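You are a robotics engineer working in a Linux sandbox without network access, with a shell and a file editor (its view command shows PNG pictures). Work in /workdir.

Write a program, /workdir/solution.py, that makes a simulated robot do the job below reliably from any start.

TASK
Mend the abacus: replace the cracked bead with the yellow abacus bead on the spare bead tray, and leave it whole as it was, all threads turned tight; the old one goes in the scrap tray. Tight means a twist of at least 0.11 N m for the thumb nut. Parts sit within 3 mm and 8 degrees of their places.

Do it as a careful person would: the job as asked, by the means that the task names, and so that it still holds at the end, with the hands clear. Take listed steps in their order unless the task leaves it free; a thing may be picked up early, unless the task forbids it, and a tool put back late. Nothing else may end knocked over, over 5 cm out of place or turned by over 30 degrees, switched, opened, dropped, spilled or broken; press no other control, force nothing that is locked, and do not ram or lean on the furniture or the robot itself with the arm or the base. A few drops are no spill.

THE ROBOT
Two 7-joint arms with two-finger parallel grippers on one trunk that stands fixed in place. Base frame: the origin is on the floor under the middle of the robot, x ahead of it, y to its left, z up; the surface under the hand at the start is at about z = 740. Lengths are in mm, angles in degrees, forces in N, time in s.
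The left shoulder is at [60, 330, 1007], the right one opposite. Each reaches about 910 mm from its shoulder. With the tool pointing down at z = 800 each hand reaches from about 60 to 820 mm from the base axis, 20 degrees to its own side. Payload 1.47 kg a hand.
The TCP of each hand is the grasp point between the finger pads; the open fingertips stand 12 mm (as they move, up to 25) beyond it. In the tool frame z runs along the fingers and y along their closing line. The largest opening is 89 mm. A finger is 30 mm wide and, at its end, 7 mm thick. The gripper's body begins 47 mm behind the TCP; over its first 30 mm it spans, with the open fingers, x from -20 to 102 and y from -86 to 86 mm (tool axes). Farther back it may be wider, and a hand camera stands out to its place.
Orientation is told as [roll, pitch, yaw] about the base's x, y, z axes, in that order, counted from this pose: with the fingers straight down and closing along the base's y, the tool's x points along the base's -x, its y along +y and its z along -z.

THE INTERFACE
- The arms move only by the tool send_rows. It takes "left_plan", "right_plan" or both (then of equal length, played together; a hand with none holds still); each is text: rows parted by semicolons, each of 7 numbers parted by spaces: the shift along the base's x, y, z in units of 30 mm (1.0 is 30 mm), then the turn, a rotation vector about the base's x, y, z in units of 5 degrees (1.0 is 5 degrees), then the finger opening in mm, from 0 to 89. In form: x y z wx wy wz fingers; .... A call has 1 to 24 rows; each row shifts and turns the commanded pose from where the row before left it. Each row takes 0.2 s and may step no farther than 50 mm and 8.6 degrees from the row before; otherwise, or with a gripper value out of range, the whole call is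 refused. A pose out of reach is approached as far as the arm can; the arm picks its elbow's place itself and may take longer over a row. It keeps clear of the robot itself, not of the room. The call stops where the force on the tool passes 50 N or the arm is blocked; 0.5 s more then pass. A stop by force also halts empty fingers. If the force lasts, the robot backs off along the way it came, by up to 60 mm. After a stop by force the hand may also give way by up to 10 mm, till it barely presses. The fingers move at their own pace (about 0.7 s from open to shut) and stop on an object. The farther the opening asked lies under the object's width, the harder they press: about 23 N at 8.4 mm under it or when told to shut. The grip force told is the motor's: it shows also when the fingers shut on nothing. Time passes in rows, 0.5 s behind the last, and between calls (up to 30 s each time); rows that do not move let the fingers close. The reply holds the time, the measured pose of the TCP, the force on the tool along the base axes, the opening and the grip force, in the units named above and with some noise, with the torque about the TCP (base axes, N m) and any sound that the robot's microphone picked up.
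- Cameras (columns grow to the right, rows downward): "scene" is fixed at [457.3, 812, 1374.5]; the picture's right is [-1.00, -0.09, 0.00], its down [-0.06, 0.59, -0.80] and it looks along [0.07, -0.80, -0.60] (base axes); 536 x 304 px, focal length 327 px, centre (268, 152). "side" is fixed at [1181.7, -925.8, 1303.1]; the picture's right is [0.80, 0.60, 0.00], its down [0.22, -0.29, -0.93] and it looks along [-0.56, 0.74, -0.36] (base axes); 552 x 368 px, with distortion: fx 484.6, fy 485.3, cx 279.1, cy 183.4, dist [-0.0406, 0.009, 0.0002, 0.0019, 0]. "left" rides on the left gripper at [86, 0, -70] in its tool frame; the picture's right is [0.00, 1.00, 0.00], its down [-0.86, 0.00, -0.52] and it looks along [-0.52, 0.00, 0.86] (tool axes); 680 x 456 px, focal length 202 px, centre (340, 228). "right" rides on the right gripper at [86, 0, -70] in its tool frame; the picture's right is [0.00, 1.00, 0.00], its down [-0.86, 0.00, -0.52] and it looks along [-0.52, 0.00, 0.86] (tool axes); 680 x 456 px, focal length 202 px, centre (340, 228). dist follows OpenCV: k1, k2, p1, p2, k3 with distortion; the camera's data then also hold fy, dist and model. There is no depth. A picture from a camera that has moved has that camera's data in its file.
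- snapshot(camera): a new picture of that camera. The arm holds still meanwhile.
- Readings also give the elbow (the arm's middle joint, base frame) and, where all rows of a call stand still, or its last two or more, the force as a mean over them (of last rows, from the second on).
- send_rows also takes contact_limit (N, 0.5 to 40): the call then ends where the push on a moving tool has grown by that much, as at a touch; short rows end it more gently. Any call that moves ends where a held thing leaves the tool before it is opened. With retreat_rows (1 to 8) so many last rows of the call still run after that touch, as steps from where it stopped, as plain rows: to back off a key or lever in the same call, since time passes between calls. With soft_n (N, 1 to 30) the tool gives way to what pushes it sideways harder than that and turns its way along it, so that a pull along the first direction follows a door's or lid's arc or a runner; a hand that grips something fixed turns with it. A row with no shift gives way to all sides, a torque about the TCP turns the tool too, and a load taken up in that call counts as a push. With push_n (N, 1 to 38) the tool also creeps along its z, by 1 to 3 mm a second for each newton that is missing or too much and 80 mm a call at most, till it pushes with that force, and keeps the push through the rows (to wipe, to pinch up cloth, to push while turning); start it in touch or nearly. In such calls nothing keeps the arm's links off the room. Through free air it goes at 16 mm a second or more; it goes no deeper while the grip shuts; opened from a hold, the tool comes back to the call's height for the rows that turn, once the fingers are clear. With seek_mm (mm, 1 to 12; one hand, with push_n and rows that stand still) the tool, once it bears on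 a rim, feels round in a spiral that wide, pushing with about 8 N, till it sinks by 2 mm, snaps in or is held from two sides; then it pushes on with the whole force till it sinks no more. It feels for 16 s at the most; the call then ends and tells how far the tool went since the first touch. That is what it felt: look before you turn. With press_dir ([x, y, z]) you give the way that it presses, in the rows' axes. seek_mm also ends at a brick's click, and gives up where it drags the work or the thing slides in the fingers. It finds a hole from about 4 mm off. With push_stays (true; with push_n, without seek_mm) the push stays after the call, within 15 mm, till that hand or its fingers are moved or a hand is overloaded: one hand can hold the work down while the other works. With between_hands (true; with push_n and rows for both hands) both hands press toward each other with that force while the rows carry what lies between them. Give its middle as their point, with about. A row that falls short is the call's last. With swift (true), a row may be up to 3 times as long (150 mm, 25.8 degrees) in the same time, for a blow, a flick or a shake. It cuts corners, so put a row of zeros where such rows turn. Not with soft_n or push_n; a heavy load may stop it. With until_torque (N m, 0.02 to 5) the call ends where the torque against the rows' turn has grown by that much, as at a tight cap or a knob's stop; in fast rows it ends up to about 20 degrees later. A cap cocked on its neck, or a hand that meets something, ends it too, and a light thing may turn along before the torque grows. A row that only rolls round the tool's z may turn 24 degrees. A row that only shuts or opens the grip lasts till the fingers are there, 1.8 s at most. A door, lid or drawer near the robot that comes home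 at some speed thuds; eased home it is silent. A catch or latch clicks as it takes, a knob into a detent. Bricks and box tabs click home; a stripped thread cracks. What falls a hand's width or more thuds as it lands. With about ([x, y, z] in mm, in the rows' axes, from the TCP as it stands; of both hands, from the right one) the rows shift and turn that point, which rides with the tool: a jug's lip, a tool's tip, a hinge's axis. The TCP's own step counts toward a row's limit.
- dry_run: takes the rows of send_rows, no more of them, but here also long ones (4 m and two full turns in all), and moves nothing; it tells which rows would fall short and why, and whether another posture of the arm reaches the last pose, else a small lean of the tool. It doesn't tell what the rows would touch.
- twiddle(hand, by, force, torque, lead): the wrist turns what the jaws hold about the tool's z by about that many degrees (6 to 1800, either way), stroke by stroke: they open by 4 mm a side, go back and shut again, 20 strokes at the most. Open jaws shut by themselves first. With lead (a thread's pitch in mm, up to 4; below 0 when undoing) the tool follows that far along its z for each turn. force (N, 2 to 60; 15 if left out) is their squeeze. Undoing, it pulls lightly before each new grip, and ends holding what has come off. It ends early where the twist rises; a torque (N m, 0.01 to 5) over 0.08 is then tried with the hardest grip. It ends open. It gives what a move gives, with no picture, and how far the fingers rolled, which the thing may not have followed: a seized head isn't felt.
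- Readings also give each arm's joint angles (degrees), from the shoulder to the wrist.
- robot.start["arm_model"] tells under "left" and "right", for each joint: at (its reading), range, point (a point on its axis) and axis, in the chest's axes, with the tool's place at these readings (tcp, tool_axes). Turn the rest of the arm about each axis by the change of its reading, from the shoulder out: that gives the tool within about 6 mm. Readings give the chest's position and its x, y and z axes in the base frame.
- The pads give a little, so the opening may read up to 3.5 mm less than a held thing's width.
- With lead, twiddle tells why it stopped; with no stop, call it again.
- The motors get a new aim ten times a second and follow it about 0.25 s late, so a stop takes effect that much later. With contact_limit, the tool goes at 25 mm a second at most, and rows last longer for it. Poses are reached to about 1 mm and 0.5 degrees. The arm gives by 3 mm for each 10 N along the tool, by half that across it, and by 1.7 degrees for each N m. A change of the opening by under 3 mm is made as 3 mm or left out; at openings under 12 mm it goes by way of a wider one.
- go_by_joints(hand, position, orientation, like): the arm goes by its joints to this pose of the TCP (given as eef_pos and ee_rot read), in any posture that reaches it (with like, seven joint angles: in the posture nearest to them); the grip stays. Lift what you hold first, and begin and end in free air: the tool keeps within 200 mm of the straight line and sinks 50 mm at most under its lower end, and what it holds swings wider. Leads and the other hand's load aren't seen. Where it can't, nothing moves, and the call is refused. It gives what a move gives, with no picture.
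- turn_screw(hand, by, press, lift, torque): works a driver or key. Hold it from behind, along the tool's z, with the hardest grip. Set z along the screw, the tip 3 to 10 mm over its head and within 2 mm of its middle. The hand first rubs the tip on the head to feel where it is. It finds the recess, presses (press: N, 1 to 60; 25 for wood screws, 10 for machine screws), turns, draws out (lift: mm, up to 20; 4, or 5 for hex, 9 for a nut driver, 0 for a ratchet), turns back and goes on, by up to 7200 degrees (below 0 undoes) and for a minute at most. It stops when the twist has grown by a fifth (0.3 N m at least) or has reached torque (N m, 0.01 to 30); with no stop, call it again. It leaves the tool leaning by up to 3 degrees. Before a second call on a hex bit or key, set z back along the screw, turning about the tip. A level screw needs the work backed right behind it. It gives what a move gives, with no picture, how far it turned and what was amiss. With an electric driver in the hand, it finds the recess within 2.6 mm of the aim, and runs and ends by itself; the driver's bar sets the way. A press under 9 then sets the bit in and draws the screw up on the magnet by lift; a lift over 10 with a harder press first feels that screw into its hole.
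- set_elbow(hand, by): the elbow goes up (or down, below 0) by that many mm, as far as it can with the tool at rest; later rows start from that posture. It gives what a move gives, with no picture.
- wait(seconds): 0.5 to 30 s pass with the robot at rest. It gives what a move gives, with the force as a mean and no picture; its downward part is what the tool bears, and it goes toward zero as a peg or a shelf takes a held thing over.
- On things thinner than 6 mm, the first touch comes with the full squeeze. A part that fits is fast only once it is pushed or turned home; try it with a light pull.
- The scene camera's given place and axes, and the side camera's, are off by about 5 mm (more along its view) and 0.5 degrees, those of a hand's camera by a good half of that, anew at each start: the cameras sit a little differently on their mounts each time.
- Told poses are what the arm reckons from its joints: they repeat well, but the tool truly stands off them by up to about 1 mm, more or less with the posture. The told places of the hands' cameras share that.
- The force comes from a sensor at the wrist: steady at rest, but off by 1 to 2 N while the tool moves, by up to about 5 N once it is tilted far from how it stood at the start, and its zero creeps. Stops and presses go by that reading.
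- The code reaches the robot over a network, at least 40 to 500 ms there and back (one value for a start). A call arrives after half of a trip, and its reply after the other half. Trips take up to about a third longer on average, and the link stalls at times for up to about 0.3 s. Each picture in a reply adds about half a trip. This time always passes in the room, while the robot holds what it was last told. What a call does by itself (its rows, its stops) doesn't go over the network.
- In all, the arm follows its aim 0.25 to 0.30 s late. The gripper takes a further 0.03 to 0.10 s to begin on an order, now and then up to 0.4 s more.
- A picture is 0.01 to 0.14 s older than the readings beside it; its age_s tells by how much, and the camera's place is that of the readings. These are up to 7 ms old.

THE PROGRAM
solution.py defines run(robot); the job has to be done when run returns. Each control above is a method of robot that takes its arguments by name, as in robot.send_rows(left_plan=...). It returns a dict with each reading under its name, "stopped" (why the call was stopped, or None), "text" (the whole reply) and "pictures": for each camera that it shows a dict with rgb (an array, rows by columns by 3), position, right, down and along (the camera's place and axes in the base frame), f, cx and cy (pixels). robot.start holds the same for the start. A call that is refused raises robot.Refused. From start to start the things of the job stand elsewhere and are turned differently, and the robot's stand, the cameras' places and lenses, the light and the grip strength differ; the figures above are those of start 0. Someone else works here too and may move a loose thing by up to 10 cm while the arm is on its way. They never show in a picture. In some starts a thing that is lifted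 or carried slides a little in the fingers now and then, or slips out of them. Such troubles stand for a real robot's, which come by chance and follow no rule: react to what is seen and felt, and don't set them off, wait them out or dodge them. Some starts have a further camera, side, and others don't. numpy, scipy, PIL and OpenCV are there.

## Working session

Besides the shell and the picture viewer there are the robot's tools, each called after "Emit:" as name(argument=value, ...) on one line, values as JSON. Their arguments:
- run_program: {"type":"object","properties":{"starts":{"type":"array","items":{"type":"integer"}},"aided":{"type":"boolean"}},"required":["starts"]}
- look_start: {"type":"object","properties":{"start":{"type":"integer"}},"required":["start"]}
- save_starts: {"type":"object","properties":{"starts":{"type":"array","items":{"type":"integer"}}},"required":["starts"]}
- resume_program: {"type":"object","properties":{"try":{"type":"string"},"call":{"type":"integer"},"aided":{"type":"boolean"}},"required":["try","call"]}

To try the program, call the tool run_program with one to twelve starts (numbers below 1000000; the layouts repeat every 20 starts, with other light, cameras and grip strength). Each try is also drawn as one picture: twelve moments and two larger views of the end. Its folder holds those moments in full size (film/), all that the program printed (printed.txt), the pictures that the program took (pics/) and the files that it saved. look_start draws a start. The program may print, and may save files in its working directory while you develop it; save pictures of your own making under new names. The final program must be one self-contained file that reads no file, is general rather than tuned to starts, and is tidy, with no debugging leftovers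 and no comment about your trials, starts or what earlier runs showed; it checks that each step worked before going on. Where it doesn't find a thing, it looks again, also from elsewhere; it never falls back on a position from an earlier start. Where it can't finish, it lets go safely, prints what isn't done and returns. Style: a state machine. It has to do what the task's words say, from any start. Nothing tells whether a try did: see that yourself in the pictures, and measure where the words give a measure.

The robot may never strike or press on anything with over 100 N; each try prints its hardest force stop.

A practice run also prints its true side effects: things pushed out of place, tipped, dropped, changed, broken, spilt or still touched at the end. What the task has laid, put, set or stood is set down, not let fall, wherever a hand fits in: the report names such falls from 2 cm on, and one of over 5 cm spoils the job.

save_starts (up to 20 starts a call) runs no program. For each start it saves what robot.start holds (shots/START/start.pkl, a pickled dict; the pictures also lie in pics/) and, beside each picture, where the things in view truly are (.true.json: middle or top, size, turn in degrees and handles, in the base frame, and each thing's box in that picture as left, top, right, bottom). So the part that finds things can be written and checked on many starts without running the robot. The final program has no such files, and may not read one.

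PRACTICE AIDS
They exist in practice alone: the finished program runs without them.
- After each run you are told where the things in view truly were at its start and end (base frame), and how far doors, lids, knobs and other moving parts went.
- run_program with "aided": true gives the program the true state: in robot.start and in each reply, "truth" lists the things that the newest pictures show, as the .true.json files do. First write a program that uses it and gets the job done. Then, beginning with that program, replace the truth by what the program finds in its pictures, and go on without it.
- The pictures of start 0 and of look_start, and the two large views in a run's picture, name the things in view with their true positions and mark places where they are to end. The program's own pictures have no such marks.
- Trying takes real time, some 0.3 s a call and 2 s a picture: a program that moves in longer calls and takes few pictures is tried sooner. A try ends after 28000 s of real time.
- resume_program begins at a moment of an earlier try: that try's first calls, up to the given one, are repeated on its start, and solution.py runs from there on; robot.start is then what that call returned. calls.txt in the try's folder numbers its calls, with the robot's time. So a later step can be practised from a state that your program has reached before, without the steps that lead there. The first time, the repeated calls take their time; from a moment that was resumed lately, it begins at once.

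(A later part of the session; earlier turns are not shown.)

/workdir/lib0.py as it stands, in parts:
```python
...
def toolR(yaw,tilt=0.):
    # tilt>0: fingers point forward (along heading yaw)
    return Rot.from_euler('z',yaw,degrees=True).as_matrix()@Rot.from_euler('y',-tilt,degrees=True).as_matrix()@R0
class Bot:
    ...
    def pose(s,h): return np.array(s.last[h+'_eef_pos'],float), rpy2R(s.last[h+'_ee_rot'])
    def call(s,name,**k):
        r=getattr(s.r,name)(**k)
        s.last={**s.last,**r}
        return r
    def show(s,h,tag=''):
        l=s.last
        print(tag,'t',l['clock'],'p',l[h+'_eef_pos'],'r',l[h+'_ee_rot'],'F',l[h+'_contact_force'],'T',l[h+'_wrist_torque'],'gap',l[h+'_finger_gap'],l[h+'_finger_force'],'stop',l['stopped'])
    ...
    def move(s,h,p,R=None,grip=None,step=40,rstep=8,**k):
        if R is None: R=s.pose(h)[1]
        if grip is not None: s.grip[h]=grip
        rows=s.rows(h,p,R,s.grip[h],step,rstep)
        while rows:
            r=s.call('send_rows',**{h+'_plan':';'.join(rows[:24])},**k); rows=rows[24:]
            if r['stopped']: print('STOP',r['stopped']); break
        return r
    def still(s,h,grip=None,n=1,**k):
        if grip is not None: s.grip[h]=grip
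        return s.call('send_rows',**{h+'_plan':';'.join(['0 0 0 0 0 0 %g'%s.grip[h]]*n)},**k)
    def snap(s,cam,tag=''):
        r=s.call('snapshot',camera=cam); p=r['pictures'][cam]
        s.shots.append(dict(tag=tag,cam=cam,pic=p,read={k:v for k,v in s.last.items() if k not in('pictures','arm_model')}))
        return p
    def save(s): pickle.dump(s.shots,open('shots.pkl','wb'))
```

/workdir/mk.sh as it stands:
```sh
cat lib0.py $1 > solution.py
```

View /workdir/v/a.png

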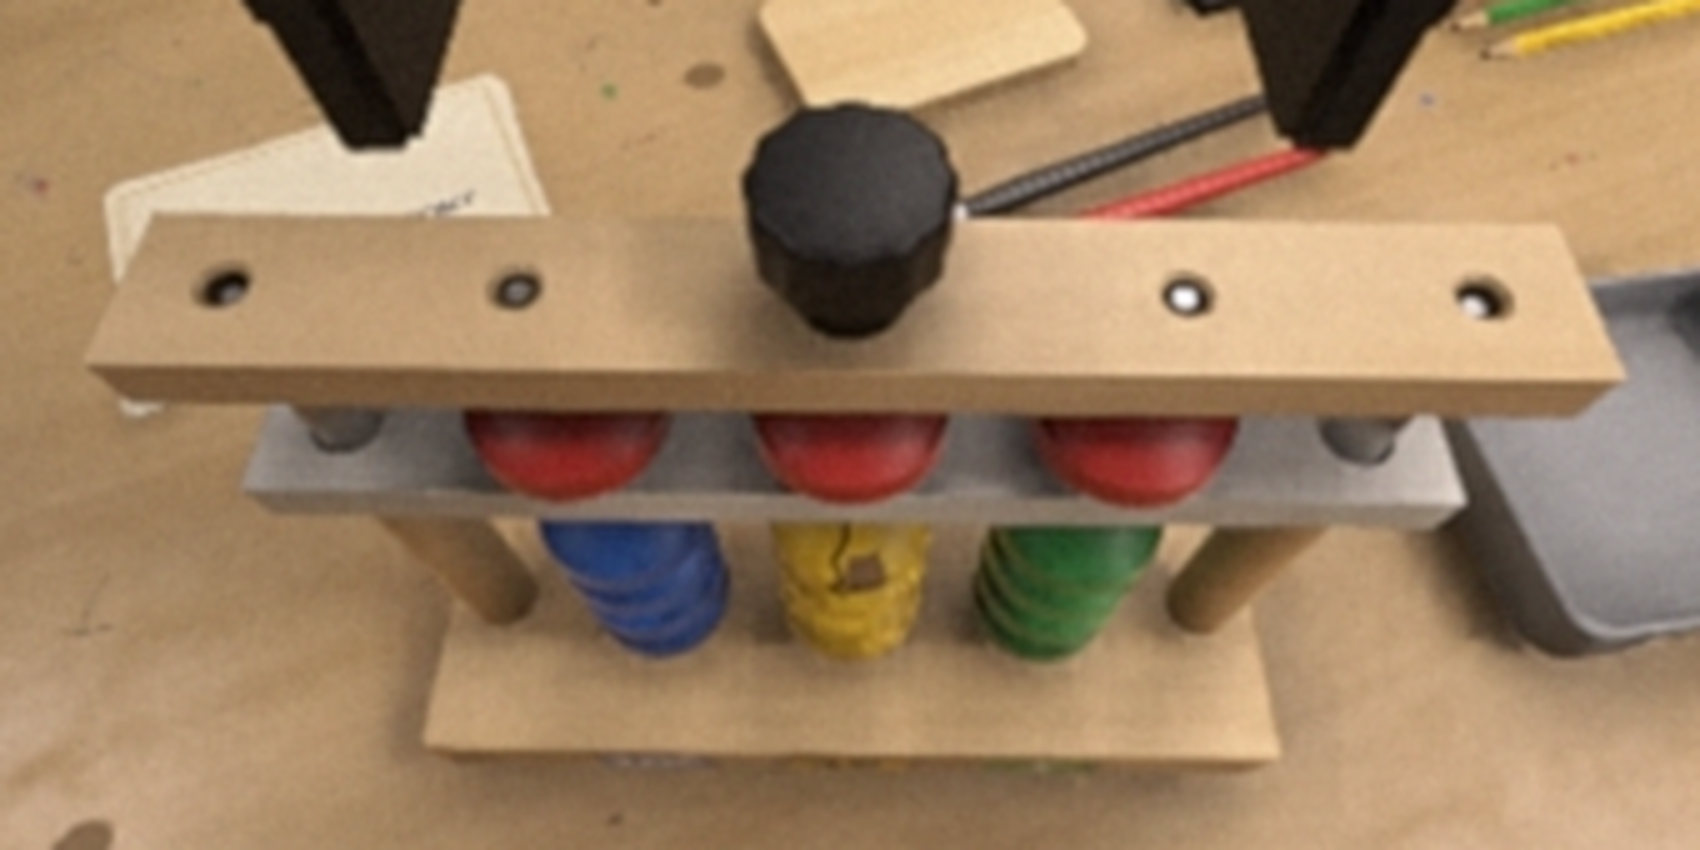

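View /workdir/v/b.png

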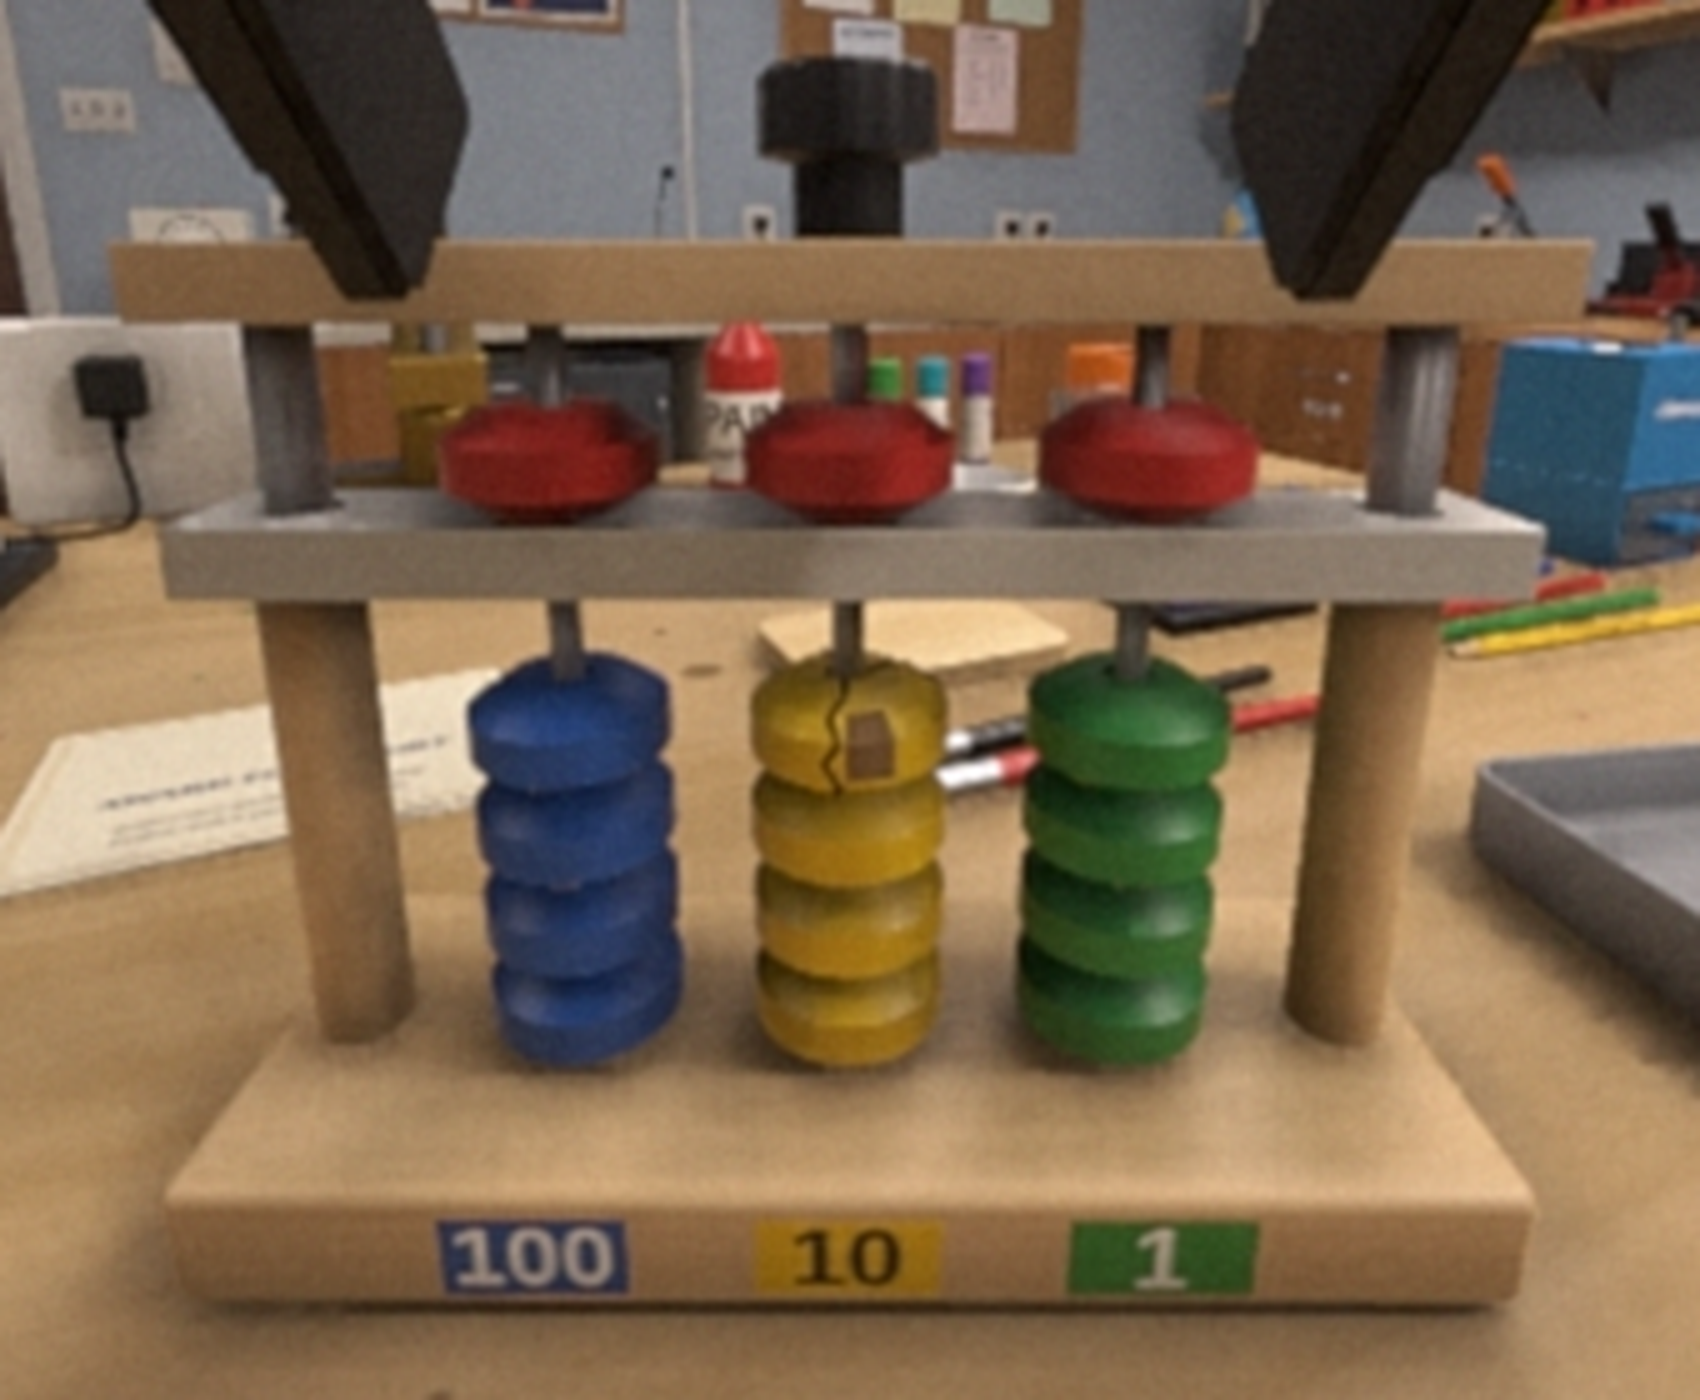

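```bash
cd /workdir; cat > m1.py <<'E'
import pickle,numpy as np
from scipy.optimize import least_squares
from scipy.spatial.transform import Rotation as Rot
S=pickle.load(open('runs/003_start0/shots.pkl','rb'))
pic={s['tag']:s['pic'] for s in S}
yaw=np.radians(-22); f=np.array([np.cos(yaw),np.sin(yaw),0]); l=np.array([-f[1],f[0],0]); c=np.array([633,-12,0.])
W=lambda u,v,z: c+u*l+v*f+[0,0,z]
def cam(p,x):
    R=np.stack([p['right'],p['down'],p['along']],1); 
    return np.array(p['position'])+R@x[:3], R@Rot.from_rotvec(x[3:6],degrees=True).as_matrix()
def proj(p,x,P):
    o,R=cam(p,x); q=(P-o)@R
    return np.array([p['cx']+p['f']*q[0]/q[2],p['cy']+p['f']*q[1]/q[2]])
B=lambda X,Y:np.array([510-X/5,330-Y/5]); A=lambda X,Y:np.array([510-X/5,300-Y/5])
def obs(g):
    zt,zb,hl,hw,uh,ur=g
    return [('t45',B(163,530),(110,-14,866)),('t45',B(1543,533),(-110,-14,866)),('t45',B(168,598),(110,-14,854)),('t45',B(1538,601),(-110,-14,854)),
 ('t45',B(163,1197),(110,-40,764)),('t45',B(1537,1207),(-110,-40,764)),('t45',B(181,1300),(110,-40,740)),('t45',B(1520,1305),(-110,-40,740)),
 ('t45',B(110,243),(hl,-hw,zt)),('t45',B(1594,240),(-hl,-hw,zt)),('t45',B(119,323),(hl,-hw,zb)),('t45',B(1588,324),(-hl,-hw,zb)),
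 ('top965',A(85,364),(hl,-hw,zt)),('top965',A(1626,379),(-hl,-hw,zt)),('top965',A(152,210),(hl,hw,zt)),('top965',A(1556,224),(-hl,hw,zt)),
 ('top965',A(243,488),(110,-14,866)),('top965',A(1468,501),(-110,-14,866)),('top965',A(422,745),(110,-40,764)),('top965',A(1282,757),(-110,-40,764)),
 ('top965',A(222,287),(uh,0,zt)),('top965',A(1485,300),(-uh,0,zt)),('top965',A(516,289),(ur,0,zt)),('top965',A(1190,297),(-ur,0,zt))]
def res(x):
    return np.concatenate([proj(pic[t],x[:6],W(*P))-px for t,px,P in obs(x[6:])]+[x[:3]/10,x[3:6]/1])
r=least_squares(res,np.r_[np.zeros(6),910,898,110,14,95,50]); print(r.x.round(2)); print(r.fun.round(1))
x=r.x[:6]
def back(t,px,v=0):
    p=pic[t]; o,R=cam(p,x); d=R@np.array([(px[0]-p['cx'])/p['f'],(px[1]-p['cy'])/p['f'],1])
    s=(v-(o-c)@f)/(d@f); P=o+s*d
    return np.round([(P-c)@l,(P-c)@f,P[2]],1)
for n,X,Y,v in [('nut head L',757,120,0),('nut head R',938,120,0),('top',848,57,-12),('head bot',848,163,-12),('head bot side',760,155,0),('neck L',795,200,0),('neck R',903,200,0),('rod L',831,360,0),('rod R',866,360,0),('rodL',833,630,0),('rodR',863,630,0),
  ('sleeve',243,340,0),('sleeve',313,340,0),('sleeve',1385,340,0),('sleeve',1458,340,0),('post',260,610,0),('post',370,610,0),('bead',745,450,0),('bead',953,450,0),('beadband top',848,458,-18),('beadband bot',848,502,-18),('bead top',800,400,0),('bead top',897,400,0)]:
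    print(n,back('t45',B(X,Y),v))
def backz(t,px,z):
    p=pic[t]; o,R=cam(p,x); d=R@np.array([(px[0]-p['cx'])/p['f'],(px[1]-p['cy'])/p['f'],1])
    s=(z-o[2])/d[2]; P=o+s*d
    return np.round([(P-c)@l,(P-c)@f,P[2]],1)
for n,X,Y in [('h',192,287),('h',252,287),('h',488,289),('h',543,289),('h',1161,297),('h',1217,297),('h',1454,300),('h',1516,300)]: print(n,backz('top965',A(X,Y),r.x[6]))
E
python3 m1.py
```

```text
[-1.9100e+00  2.7000e-01  8.1000e-01  5.4000e-01  4.7000e-01 -1.8000e-01
  9.1011e+02  8.9831e+02  1.0975e+02  1.4070e+01  9.4090e+01  5.0220e+01]
[ 1.1  0.6 -0.3  0.3 -0.4 -0.1  1.3 -0.4  1.2  1.9 -0.8  2.4 -0.1 -0.8
  0.8 -1.3  0.3  0.7 -0.2 -0.6 -0.7  0.5  1.5 -0.1  0.3 -1.1 -0.9 -0.4
 -0.5 -0.9 -1.   0.2 -0.  -0.7 -0.  -0.3  0.4 -0.1 -1.2  0.4 -0.5 -0.4
 -0.5  0.5  0.  -0.4  0.   0.3 -0.2  0.   0.1  0.5  0.5 -0.2]
nut head L [ 14.7  -0.  928.5]
nut head R [-13.7  -0.  928.6]
top [ 3.000e-01 -1.200e+01  9.356e+02]
head bot [ 3.000e-01 -1.200e+01  9.212e+02]
head bot side [ 14.3  -0.  923.4]
neck L [  8.8   0.  916.6]
neck R [ -8.4  -0.  916.6]
rod L [  3.2  -0.  891.2]
rod R [ -2.6  -0.  891.2]
rodL [  2.9   0.  843.5]
rodR [ -2.4  -0.  843.5]
sleeve [100.4  -0.  894.2]
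sleeve [ 88.8   0.  894.3]
sleeve [-88.1  -0.  894.7]
sleeve [-100.1   -0.   894.7]
post [104.4  -0.  846.9]
post [ 84.9   0.  847. ]
bead [ 17.8  -0.  876. ]
bead [-17.5   0.  876.1]
beadband top [ 2.000e-01 -1.800e+01  8.783e+02]
beadband bot [ 2.000e-01 -1.800e+01  8.714e+02]
bead top [  8.4   0.  884.5]
bead top [ -7.9   0.  884.6]
h [9.910e+01 3.000e-01 9.101e+02]
h [9.000e+01 4.000e-01 9.101e+02]
h [5.450e+01 3.000e-01 9.101e+02]
h [4.620e+01 4.000e-01 9.101e+02]
h [-4.590e+01 -3.000e-01  9.101e+02]
h [-5.420e+01 -2.000e-01  9.101e+02]
h [-8.910e+01 -5.000e-01  9.101e+02]
h [-9.820e+01 -4.000e-01  9.101e+02]
```

```bash
cd /workdir; cat > e2.py <<'E'
def run(robot):
    b=Bot(robot)
    T=robot.start['truth']
    ab=[t for t in T if t['name']=='abacus base'][0]
    sp=np.array([t for t in T if t['name']=='yellow abacus bead' and t['centre'][2]<760][0]['centre'])
    c=np.array(ab['centre']); yaw=ab['yaw']+90
    f=np.array([np.cos(np.radians(yaw)),np.sin(np.radians(yaw)),0]); l=np.array([-f[1],f[0],0])
    h='left'
    b.move(h,[sp[0]+60,sp[1],900],toolR(0)); b.snap(h,'sp900')
    b.move(h,[sp[0]+80,sp[1],800],toolR(0)); b.snap(h,'sp800')
    b.move(h,[sp[0],sp[1],790],toolR(0)); b.snap(h,'sp790')
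    b.move(h,[sp[0],sp[1],850])
    b.move(h,[520,sp[1]-30,850])
    for g in (89,60,45,36,28,0):
        b.move(h,[520,sp[1]-30,775],toolR(0),grip=g); b.still(h,n=4); b.snap(h,'g%d'%g)
        r=b.move(h,[520,sp[1]-30,745],step=2,contact_limit=4); b.show(h,'touch %d'%g); print(r['text'][-400:])
    b.move(h,[400,330,1000],grip=89)
    h='right'
    b.move(h,[c[0],c[1],1000],toolR(yaw))
    b.move(h,[c[0],c[1],942],toolR(yaw),grip=40); b.show(h); b.snap(h,'nut')
    b.still(h,grip=0,n=1); b.show(h);b.snap(h,'nutgrip')
    for i in range(4):
        r=b.call('twiddle',hand=h,by=-1080,lead=-1.0); print(r['text']); b.snap(h,'tw%d'%i)
        if b.last[h+'_finger_force']>5: break
    b.save()
E
sh mk.sh e2.py
```

```text
(no output)
```

Emit:
run_program(starts=[0], aided=true)

```text
start 0: the program ran to its end; ended at 232 s after 44 calls; force stops 0; side effects: abacus knob is still touched; picture: runs/004_start0/film.png
truly, at the start (base frame, mm): abacus base middle [633.0, -12.0, 830.0], turned -112.0 degrees; blue abacus bead middle [652.0, 34.0, 773.0], turned -112.0 degrees; blue abacus bead middle [652.0, 34.0, 791.0], turned -112.0 degrees; blue abacus bead middle [652.0, 34.0, 809.0], turned -112.0 degrees; blue abacus bead middle [652.0, 34.0, 827.0], turned -112.0 degrees; yellow abacus bead middle [633.0, -12.0, 773.0], turned -112.0 degrees; yellow abacus bead middle [633.0, -12.0, 791.0], turned -112.0 degrees; yellow abacus bead middle [633.0, -12.0, 809.0], turned -112.0 degrees; yellow abacus bead middle [624.0, 404.0, 753.0], turned -104.0 degrees; green abacus bead middle [614.0, -58.0, 773.0], turned -112.0 degrees; green abacus bead middle [614.0, -58.0, 791.0], turned -112.0 degrees; green abacus bead middle [614.0, -58.0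, 809.0], turned -112.0 degrees; green abacus bead middle [614.0, -58.0, 827.0], turned -112.0 degrees; abacus beam middle [633.0, -12.0, 860.0], turned -112.0 degrees; red abacus bead middle [652.0, 34.0, 875.0], turned -112.0 degrees; red abacus bead middle [633.0, -12.0, 875.0], turned -112.0 degrees
truly, at the end (base frame, mm): abacus base middle [634.0, -13.0, 830.0], turned -112.0 degrees; blue abacus bead middle [652.0, 33.0, 773.0], turned -112.0 degrees; blue abacus bead middle [652.0, 33.0, 791.0], turned -112.0 degrees; blue abacus bead middle [652.0, 33.0, 809.0], turned -112.0 degrees; blue abacus bead middle [652.0, 33.0, 827.0], turned -112.0 degrees; yellow abacus bead middle [634.0, -13.0, 773.0], turned -112.0 degrees; yellow abacus bead middle [634.0, -13.0, 791.0], turned -112.0 degrees; yellow abacus bead middle [634.0, -13.0, 809.0], turned -112.0 degrees; yellow abacus bead middle [624.0, 404.0, 753.0], turned -104.0 degrees; green abacus bead middle [616.0, -60.0, 773.0], turned -112.0 degrees; green abacus bead middle [616.0, -60.0, 791.0], turned -112.0 degrees; green abacus bead middle [616.0, -60.0, 809.0], turned -112.0 degrees; green abacus bead middle [616.0, -60.0, 827.0], turned -112.0 degrees; abacus beam middle [634.0, -13.0, 860.0], turned -112.0 degrees; red abacus bead middle [652.0, 34.0, 875.0], turned -112.0 degrees; red abacus bead middle [634.0, -13.0, 875.0], turned -112.0 degrees
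0] r [0.1, 0.1, -22.4] F [-0.9, -0.2, -0.1] T [0.17, -0.12, -0.04] gap 27.9 22.7 stop None
clock: 127.1
left_eef_pos: [399.8, 329.6, 999.5]
left_ee_rot: [-0.1, -0.1, 0.0]
left_contact_force: [-0.1, 0.0, 0.1]
left_mean force: [-0.14, 0.18, 0.19]
left_wrist_torque: [0.0, -0.02, 0.0]
left_finger_gap: 88.8
left_finger_force: 0.0
left_joint angles: [86.9, -69.6, -54.3, 131.8, -50.7, 99.9, -131.0]
left_elbow: [88.3, 595.9, 1138.1]
right_eef_pos: [633.5, -11.7, 946.3]
right_ee_rot: [0.5, 0.3, -12.8]
right_contact_force: [-0.3, 0.5, -0.4]
right_mean force: [-0.41, 0.27, -0.29]
right_wrist_torque: [-0.08, -0.04, 0.01]
right_finger_gap: 41.2
right_finger_force: 0.0
right_joint angles: [20.3, 40.6, 14.4, 63.6, -9.0, 76.7, -133.9]
right_elbow: [271.0, -238.0, 1196.1]
chest position: [-0.1, -0.1, 1007.0]
chest axes: [[1.0, 0.0, 0.0], [0.0, 1.0, 0.0], [0.0, 0.0, 1.0]]
fingers rolled: -910.0
strokes: 6
clock: 200.6
left_eef_pos: [399.8, 329.6, 999.5]
left_ee_rot: [-0.1, -0.1, 0.0]
left_contact_force: [-0.1, 0.3, -0.1]
left_mean force: [-0.12, 0.27, 0.05]
left_wrist_torque: [-0.04, -0.03, 0.0]
left_finger_gap: 88.8
left_finger_force: 0.0
left_joint angles: [86.8, -69.5, -54.3, 131.8, -50.6, 99.8, -131.1]
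left_elbow: [88.3, 595.9, 1138.1]
right_eef_pos: [632.4, -12.3, 949.0]
right_ee_rot: [-0.4, 0.3, 17.3]
right_contact_force: [-0.2, 0.2, 0.1]
right_mean force: [-0.32, 0.29, -0.01]
right_wrist_torque: [-0.05, -0.04, 0.01]
right_finger_gap: 41.2
right_finger_force: 0.0
right_joint angles: [11.4, 43.6, 31.1, 62.1, -21.6, 79.8, -158.1]
right_elbow: [284.9, -256.9, 1188.0]
chest position: [-0.1, -0.1, 1007.0]
chest axes: [[1.0, 0.0, 0.0], [0.0, 1.0, 0.0], [0.0, 0.0, 1.0]]
fingers rolled: -930.0
strokes: 6
clock: 231.6
left_eef_pos: [399.8, 329.6, 999.5]
left_ee_rot: [-0.1, -0.1, 0.0]
left_contact_force: [-0.3, 0.3, 0.0]
left_wrist_torque: [-0.06, -0.05, 0.0]
left_finger_gap: 88.8
left_finger_force: 0.1
left_joint angles: [86.8, -69.4, -54.3, 131.8, -50.6, 99.7, -131.1]
left_elbow: [88.1, 595.9, 1138.9]
right_eef_pos: [633.8, -11.9, 954.9]
right_ee_rot: [-0.3, 0.1, 17.4]
right_contact_force: [0.0, 0.0, -0.3]
right_wrist_torque: [0.0, 0.0, 0.0]
right_finger_gap: 27.5
right_finger_force: 22.9
right_joint angles: [11.0, 44.0, 32.3, 60.9, -22.3, 80.8, -158.2]
right_elbow: [286.0, -258.0, 1186.8]
chest position: [-0.1, -0.1, 1007.0]
chest axes: [[1.0, 0.0, 0.0], [0.0, 1.0, 0.0], [0.0, 0.0, 1.0]]
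fingers rolled: -360.0
strokes: 3
stopped: it has come off its thread and is still held
```

```bash
cd /workdir; grep -E "touch|stopped| t [0-9]" runs/004_start0/printed.txt | cut -c1-250; ls runs/004_start0/pics/*.png; P=runs/004_start0/pics; python3 - <<'E'
import pickle
from PIL import Image
S=pickle.load(open('runs/004_start0/shots.pkl','rb'))
W=Image.new('RGB',(680*3,456*5))
for i,s in enumerate(S):
    W.paste(Image.fromarray(s['pic']['rgb']),((i%3)*680,(i//3)*456)); print(i,s['tag'])
W.save('v/a.png')
E
```

```text
STOP stopped in row 14 (left hand): the force on the tool changed by as much as was asked; the commanded pose now lies on the row's line, as far along as the tool got
touch 89 t 17.3 p [520.2, 373.5, 752.4] r [0.1, 0.0, 0.0] F [0.2, 0.1, 0.6] T [-0.02, 0.05, 0.01] gap 88.8 0.0 stop stopped in row 14 (left hand): the force on the tool changed by as much as was asked; the commanded pose now lies on the row's line, a
stopped in row 14 (left hand): the force on the tool changed by as much as was asked; the commanded pose now lies on the row's line, as far along as the tool got
STOP stopped in row 10 (left hand): the force on the tool changed by as much as was asked; the commanded pose now lies on the row's line, as far along as the tool got
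touch 60 t 23.2 p [520.5, 374.3, 761.4] r [0.1, 0.0, 0.0] F [0.0, -0.1, 0.6] T [0.01, 0.01, 0.0] gap 60.1 0.4 stop stopped in row 10 (left hand): the force on the tool changed by as much as was asked; the commanded pose now lies on the row's line, as
stopped in row 10 (left hand): the force on the tool changed by as much as was asked; the commanded pose now lies on the row's line, as far along as the tool got
STOP stopped in row 7 (left hand): the force on the tool changed by as much as was asked; the commanded pose now lies on the row's line, as far along as the tool got
touch 45 t 28.8 p [520.1, 373.7, 763.9] r [-0.1, 0.1, 0.0] F [-0.1, 0.2, 0.8] T [-0.04, 0.03, 0.02] gap 44.3 0.0 stop stopped in row 7 (left hand): the force on the tool changed by as much as was asked; the commanded pose now lies on the row's line, 
stopped in row 7 (left hand): the force on the tool changed by as much as was asked; the commanded pose now lies on the row's line, as far along as the tool got
STOP stopped in row 7 (left hand): the force on the tool changed by as much as was asked; the commanded pose now lies on the row's line, as far along as the tool got
touch 36 t 33.7 p [519.7, 374.4, 764.9] r [-0.1, 0.1, 0.0] F [-0.2, 0.1, 0.6] T [-0.01, -0.01, 0.01] gap 35.7 0.1 stop stopped in row 7 (left hand): the force on the tool changed by as much as was asked; the commanded pose now lies on the row's line,
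stopped in row 7 (left hand): the force on the tool changed by as much as was asked; the commanded pose now lies on the row's line, as far along as the tool got
STOP stopped in row 7 (left hand): the force on the tool changed by as much as was asked; the commanded pose now lies on the row's line, as far along as the tool got
touch 28 t 39.2 p [519.8, 374.2, 765.2] r [0.0, -0.1, 0.0] F [0.0, 0.1, 0.5] T [-0.02, 0.04, 0.01] gap 27.5 0.0 stop stopped in row 7 (left hand): the force on the tool changed by as much as was asked; the commanded pose now lies on the row's line, a
stopped in row 7 (left hand): the force on the tool changed by as much as was asked; the commanded pose now lies on the row's line, as far along as the tool got
STOP stopped in row 7 (left hand): the force on the tool changed by as much as was asked; the commanded pose now lies on the row's line, as far along as the tool got
touch 0 t 44.7 p [520.1, 374.1, 764.6] r [0.0, -0.1, 0.0] F [-0.2, 0.0, 0.5] T [0.01, 0.01, 0.01] gap 0.0 18.8 stop stopped in row 7 (left hand): the force on the tool changed by as much as was asked; the commanded pose now lies on the row's line, as
stopped in row 7 (left hand): the force on the tool changed by as much as was asked; the commanded pose now lies on the row's line, as far along as the tool got
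 t 51.2 p [633.1, -12.1, 941.8] r [0.1, 0.1, -22.4] F [-0.2, 0.0, -0.1] T [-0.01, -0.03, 0.0] gap 40.3 0.0 stop None
 t 52.9 p [633.2, -11.9, 942.0] r [0.1, 0.1, -22.4] F [-0.9, -0.2, -0.1] T [0.17, -0.12, -0.04] gap 27.9 22.7 stop None
stopped: it has come off its thread and is still held
runs/004_start0/pics/000_left.png
runs/004_start0/pics/000_right.png
runs/004_start0/pics/000_scene.png
runs/004_start0/pics/000_side.png
runs/004_start0/pics/002_left.png
runs/004_start0/pics/005_left.png
runs/004_start0/pics/007_left.png
runs/004_start0/pics/013_left.png
runs/004_start0/pics/018_left.png
runs/004_start0/pics/023_left.png
runs/004_start0/pics/028_left.png
runs/004_start0/pics/033_left.png
runs/004_start0/pics/038_left.png
runs/004_start0/pics/044_right.png
runs/004_start0/pics/047_right.png
runs/004_start0/pics/050_right.png
runs/004_start0/pics/053_right.png
runs/004_start0/pics/056_right.png
0 sp900
1 sp800
2 sp790
3 g89
4 g60
5 g45
6 g36
7 g28
8 g0
9 nut
10 nutgrip
11 tw0
12 tw1
13 tw2
```

View /workdir/v/a.png

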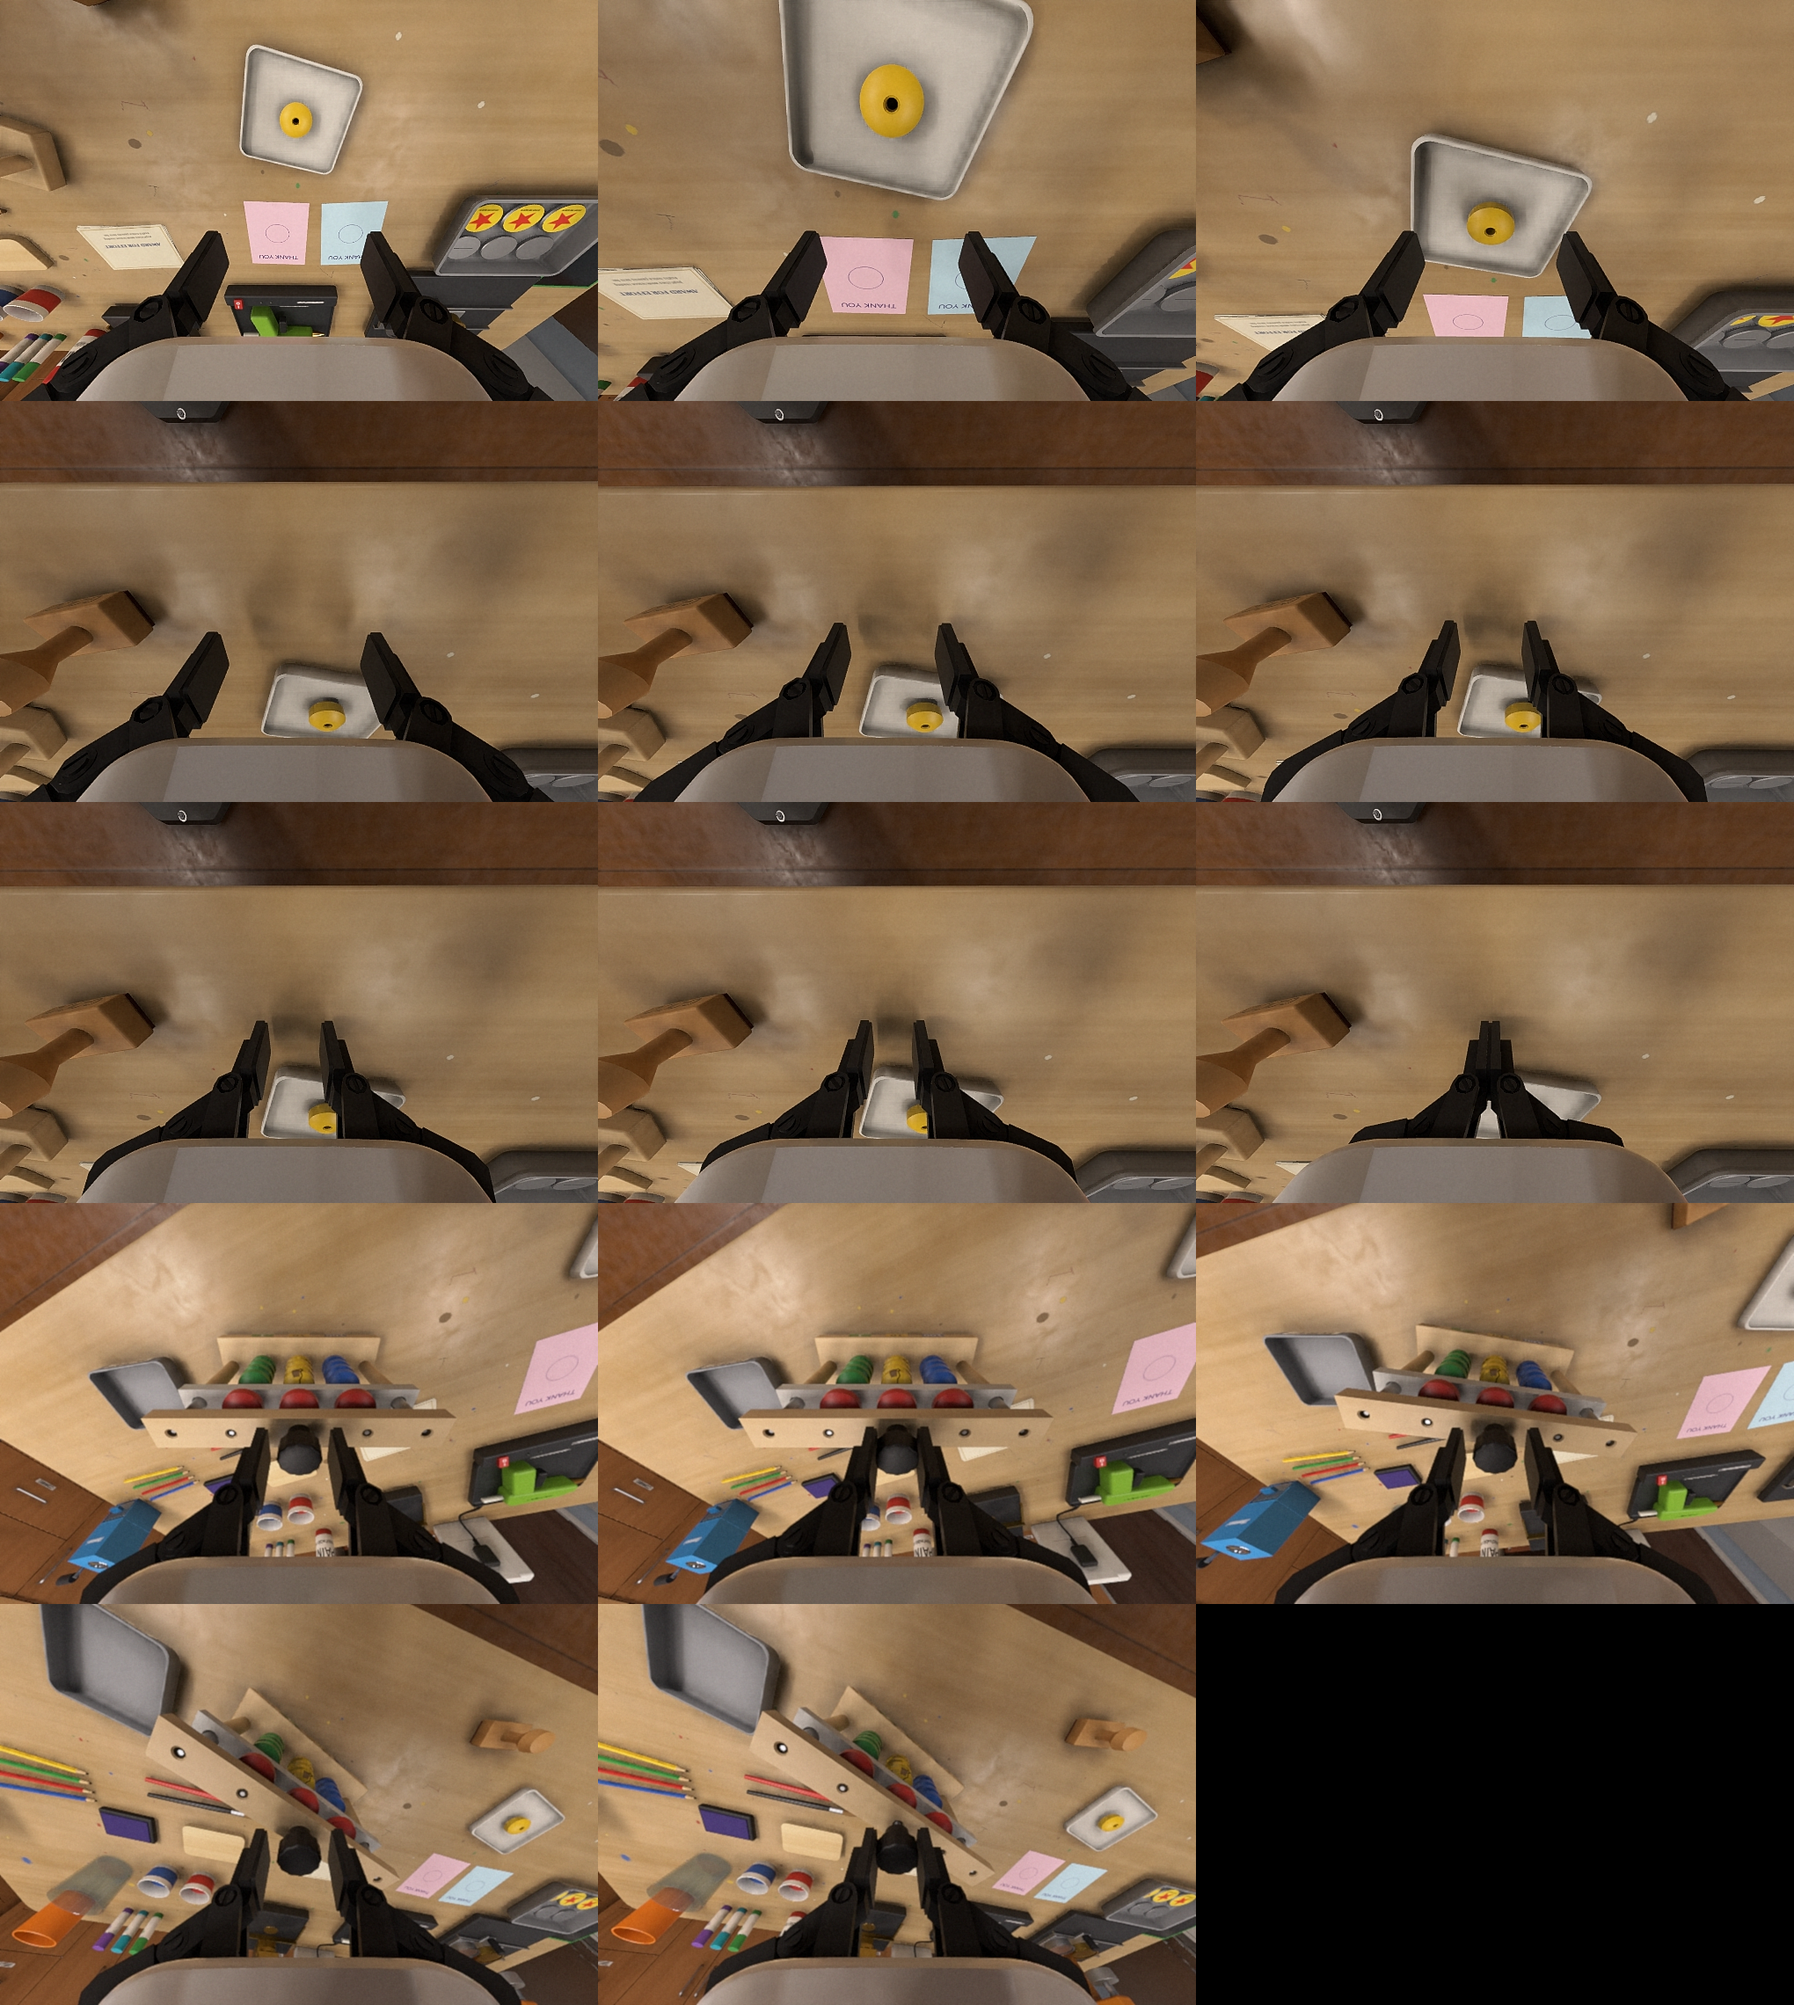

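```bash
cd /workdir; cat runs/004_start0/calls.txt | tail -8; cat > e3.py <<'E'
def run(robot):
    b=Bot(robot); h='right'; b.grip[h]=0
    c=np.array([633.8,-12.6,0]); yaw=-22
    f=np.array([np.cos(np.radians(yaw)),np.sin(np.radians(yaw)),0]); l=np.array([-f[1],f[0],0])
    W=lambda u,v,z: c+u*l+v*f+[0,0,z]
    p,R=b.pose(h)
    b.move(h,p+[0,0,30]); b.snap(h,'nutup'); b.call('wait',seconds=1.0); print(b.last[h+'_mean force'])
    b.move(h,W(-60,-130,985),toolR(yaw)); b.move(h,W(-60,-130,785)); b.snap(h,'nutlow')
    b.move(h,W(-60,-130,765),step=2,contact_limit=3); b.show(h,'nut down')
    b.still(h,grip=50); b.move(h,W(-60,-130,830)); b.snap(h,'nut parked')
    b.move(h,W(0,-130,960)); b.move(h,W(0,-25,930),toolR(yaw,30),grip=60); b.snap(h,'stud')
    b.move(h,W(0,0,960),toolR(yaw)); b.snap(h,'stud top')
    b.move(h,W(0,0,960),toolR(yaw+90),grip=45); b.show(h); b.snap(h,'rail pre')
    b.move(h,W(0,0,919),step=10); b.call('wait',seconds=1.0); print(b.last[h+'_mean force']); b.snap(h,'rail at')
    b.still(h,grip=0); b.show(h,'rail grip'); b.snap(h,'rail grip')
    b.move(h,W(0,0,960),step=3,contact_limit=8); b.show(h,'rail up'); b.call('wait',seconds=2.0); print(b.last[h+'_mean force'],b.last[h+'_wrist_torque']); b.snap(h,'rail up')
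    b.snap('side');
    b.move(h,W(0,-75,960),step=20);b.move(h,W(0,-75,775),step=20); b.show(h)
    b.move(h,W(0,-75,760),step=2,contact_limit=3); b.show(h,'rail down')
    b.still(h,grip=45); b.move(h,W(0,-75,960)); b.snap(h,'rail parked')
    b.move(h,W(0,-25,930),toolR(yaw,30),grip=89); b.snap(h,'rods')
    b.move(h,W(0,0,950),toolR(yaw)); b.snap(h,'rods top')
    b.save()
E
sh mk.sh e3.py
```

```text
37 52.9 s send_rows
38 53.1 s snapshot
39 127.1 s twiddle
40 127.3 s snapshot
41 200.6 s twiddle
42 200.8 s snapshot
43 231.6 s twiddle
44 231.8 s snapshot
```

Emit:
resume_program(try="004_start0", call=44, aided=true)

```text
start 0: the program ran to its end; ended at 280 s after 36 calls; force stops 1, the hardest at 61 N; side effects: none; picture: runs/005_start0/film.png
truly, at the start (base frame, mm): abacus base middle [633.0, -12.0, 830.0], turned -112.0 degrees; blue abacus bead middle [652.0, 34.0, 773.0], turned -112.0 degrees; blue abacus bead middle [652.0, 34.0, 791.0], turned -112.0 degrees; blue abacus bead middle [652.0, 34.0, 809.0], turned -112.0 degrees; blue abacus bead middle [652.0, 34.0, 827.0], turned -112.0 degrees; yellow abacus bead middle [633.0, -12.0, 773.0], turned -112.0 degrees; yellow abacus bead middle [633.0, -12.0, 791.0], turned -112.0 degrees; yellow abacus bead middle [633.0, -12.0, 809.0], turned -112.0 degrees; yellow abacus bead middle [624.0, 404.0, 753.0], turned -104.0 degrees; green abacus bead middle [614.0, -58.0, 773.0], turned -112.0 degrees; green abacus bead middle [614.0, -58.0, 791.0], turned -112.0 degrees; green abacus bead middle [614.0, -58.0, 809.0], turned -112.0 degrees; green abacus bead middle [614.0, -58.0, 827.0], turned -112.0 degrees; abacus beam middle [633.0, -12.0, 860.0], turned -112.0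 degrees; red abacus bead middle [652.0, 34.0, 875.0], turned -112.0 degrees; red abacus bead middle [633.0, -12.0, 875.0], turned -112.0 degrees
truly, at the end (base frame, mm): abacus base middle [634.0, -11.0, 830.0], turned -128.0 degrees; blue abacus bead middle [664.0, 28.0, 773.0], turned -126.0 degrees; blue abacus bead middle [664.0, 28.0, 791.0], turned -125.0 degrees; blue abacus bead middle [664.0, 28.0, 809.0], turned -126.0 degrees; blue abacus bead middle [665.0, 28.0, 827.0], turned -125.0 degrees; yellow abacus bead middle [634.0, -11.0, 773.0], turned -125.0 degrees; yellow abacus bead middle [634.0, -11.0, 791.0], turned -125.0 degrees; yellow abacus bead middle [634.0, -11.0, 809.0], turned -125.0 degrees; yellow abacus bead middle [624.0, 404.0, 753.0], turned -104.0 degrees; green abacus bead middle [604.0, -51.0, 773.0], turned -126.0 degrees; green abacus bead middle [604.0, -51.0, 791.0], turned -126.0 degrees; green abacus bead middle [604.0, -51.0, 809.0], turned -126.0 degrees; green abacus bead middle [604.0, -51.0, 827.0], turned -126.0 degrees; abacus beam middle [634.0, -11.0, 860.0], turned -128.0 degrees; red abacus bead middle [665.0, 28.0, 875.0], turned -126.0 degrees; red abacus bead middle [635.0, -11.0, 875.0], turned -118.0 degrees
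[-0.11, 0.25, 0.03]
STOP stopped in row 9 (right hand): the force on the tool changed by as much as was asked; the commanded pose now lies on the row's line, as far along as the tool got
nut down t 241.6 p [490.8, -19.4, 774.0] r [0.1, 0.0, -21.7] F [-0.1, 0.2, 0.4] T [-0.04, -0.01, 0.01] gap 27.5 22.9 stop stopped in row 9 (right hand): the force on the tool changed by as much as was asked; the commanded pose now lies on the row's line, as far along as the tool got
 t 253.0 p [634.5, -14.0, 960.5] r [-0.2, -0.3, 50.9] F [0.2, 0.1, 0.3] T [-0.03, 0.02, 0.01] gap 45.1 0.0 stop None
[-0.22, 0.32, 0.1]
rail grip t 258.9 p [633.2, -11.4, 920.1] r [0.2, -0.2, 51.3] F [-0.2, -0.7, 2.8] T [0.01, -0.07, 0.4] gap 28.8 21.6 stop None
rail up t 262.7 p [633.2, -12.5, 959.4] r [-0.2, 0.1, 50.7] F [-0.1, 0.2, -0.2] T [-0.04, -0.02, 0.0] gap 27.9 21.2 stop None
[-0.32, 0.3, -0.4] [0.0, -0.06, 0.01]
STOP stopped in row 10 (right hand): the force on the tool passed its limit at 61 N (the readings are from after the stop); the commanded pose is now the measured one
 t 270.6 p [570.0, 19.1, 818.1] r [-5.4, -2.8, 49.4] F [-1.1, 0.1, -0.3] T [0.06, -0.03, -0.01] gap 27.9 21.0 stop stopped in row 10 (right hand): the force on the tool passed its limit at 61 N (the readings are from after the stop); the commanded pose is now the measured one
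STOP stopped in row 3 (right hand): the force on the tool changed by as much as was asked; the commanded pose now lies on the row's line, as far along as the tool got
rail down t 272.0 p [568.4, 20.6, 817.3] r [-6.1, -2.8, 49.8] F [-0.9, 1.5, -0.4] T [-0.08, -0.04, 0.06] gap 27.9 20.9 stop stopped in row 3 (right hand): the force on the tool changed by as much as was asked; the commanded pose now lies on the row's line, as far along as the tool got
```

```bash
cd /workdir; cat > shots.py <<'E'
import pickle,sys,cv2,numpy as np
# shots.py run cols scale crop idx...
S=pickle.load(open(f'runs/{sys.argv[1]}/shots.pkl','rb')); cols=int(sys.argv[2]); sc=float(sys.argv[3])
box=None if sys.argv[4]=='-' else tuple(map(int,sys.argv[4].split(',')))
idx=[int(a) for a in sys.argv[5:]] or range(len(S))
ims=[]
for i in idx:
    s=S[i]; im=s['pic']['rgb']
    if box: im=im[box[1]:box[3],box[0]:box[2]]
    im=cv2.resize(np.ascontiguousarray(im),None,fx=sc,fy=sc,interpolation=cv2.INTER_CUBIC if sc>1 else cv2.INTER_AREA)
    cv2.putText(im,f"{i} {s['tag']}",(4,16),0,0.55,(0,255,255),2); ims.append(im)
w=max(i.shape[1] for i in ims); h=max(i.shape[0] for i in ims)
W=np.zeros((h*((len(ims)+cols-1)//cols),w*cols,3),np.uint8)
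for k,i in enumerate(ims): W[(k//cols)*h:(k//cols)*h+i.shape[0],(k%cols)*w:(k%cols)*w+i.shape[1]]=i
cv2.imwrite('v/a.png',W[...,::-1])
E
python3 shots.py 005_start0 3 0.9 -
```

```text
(no output)
```

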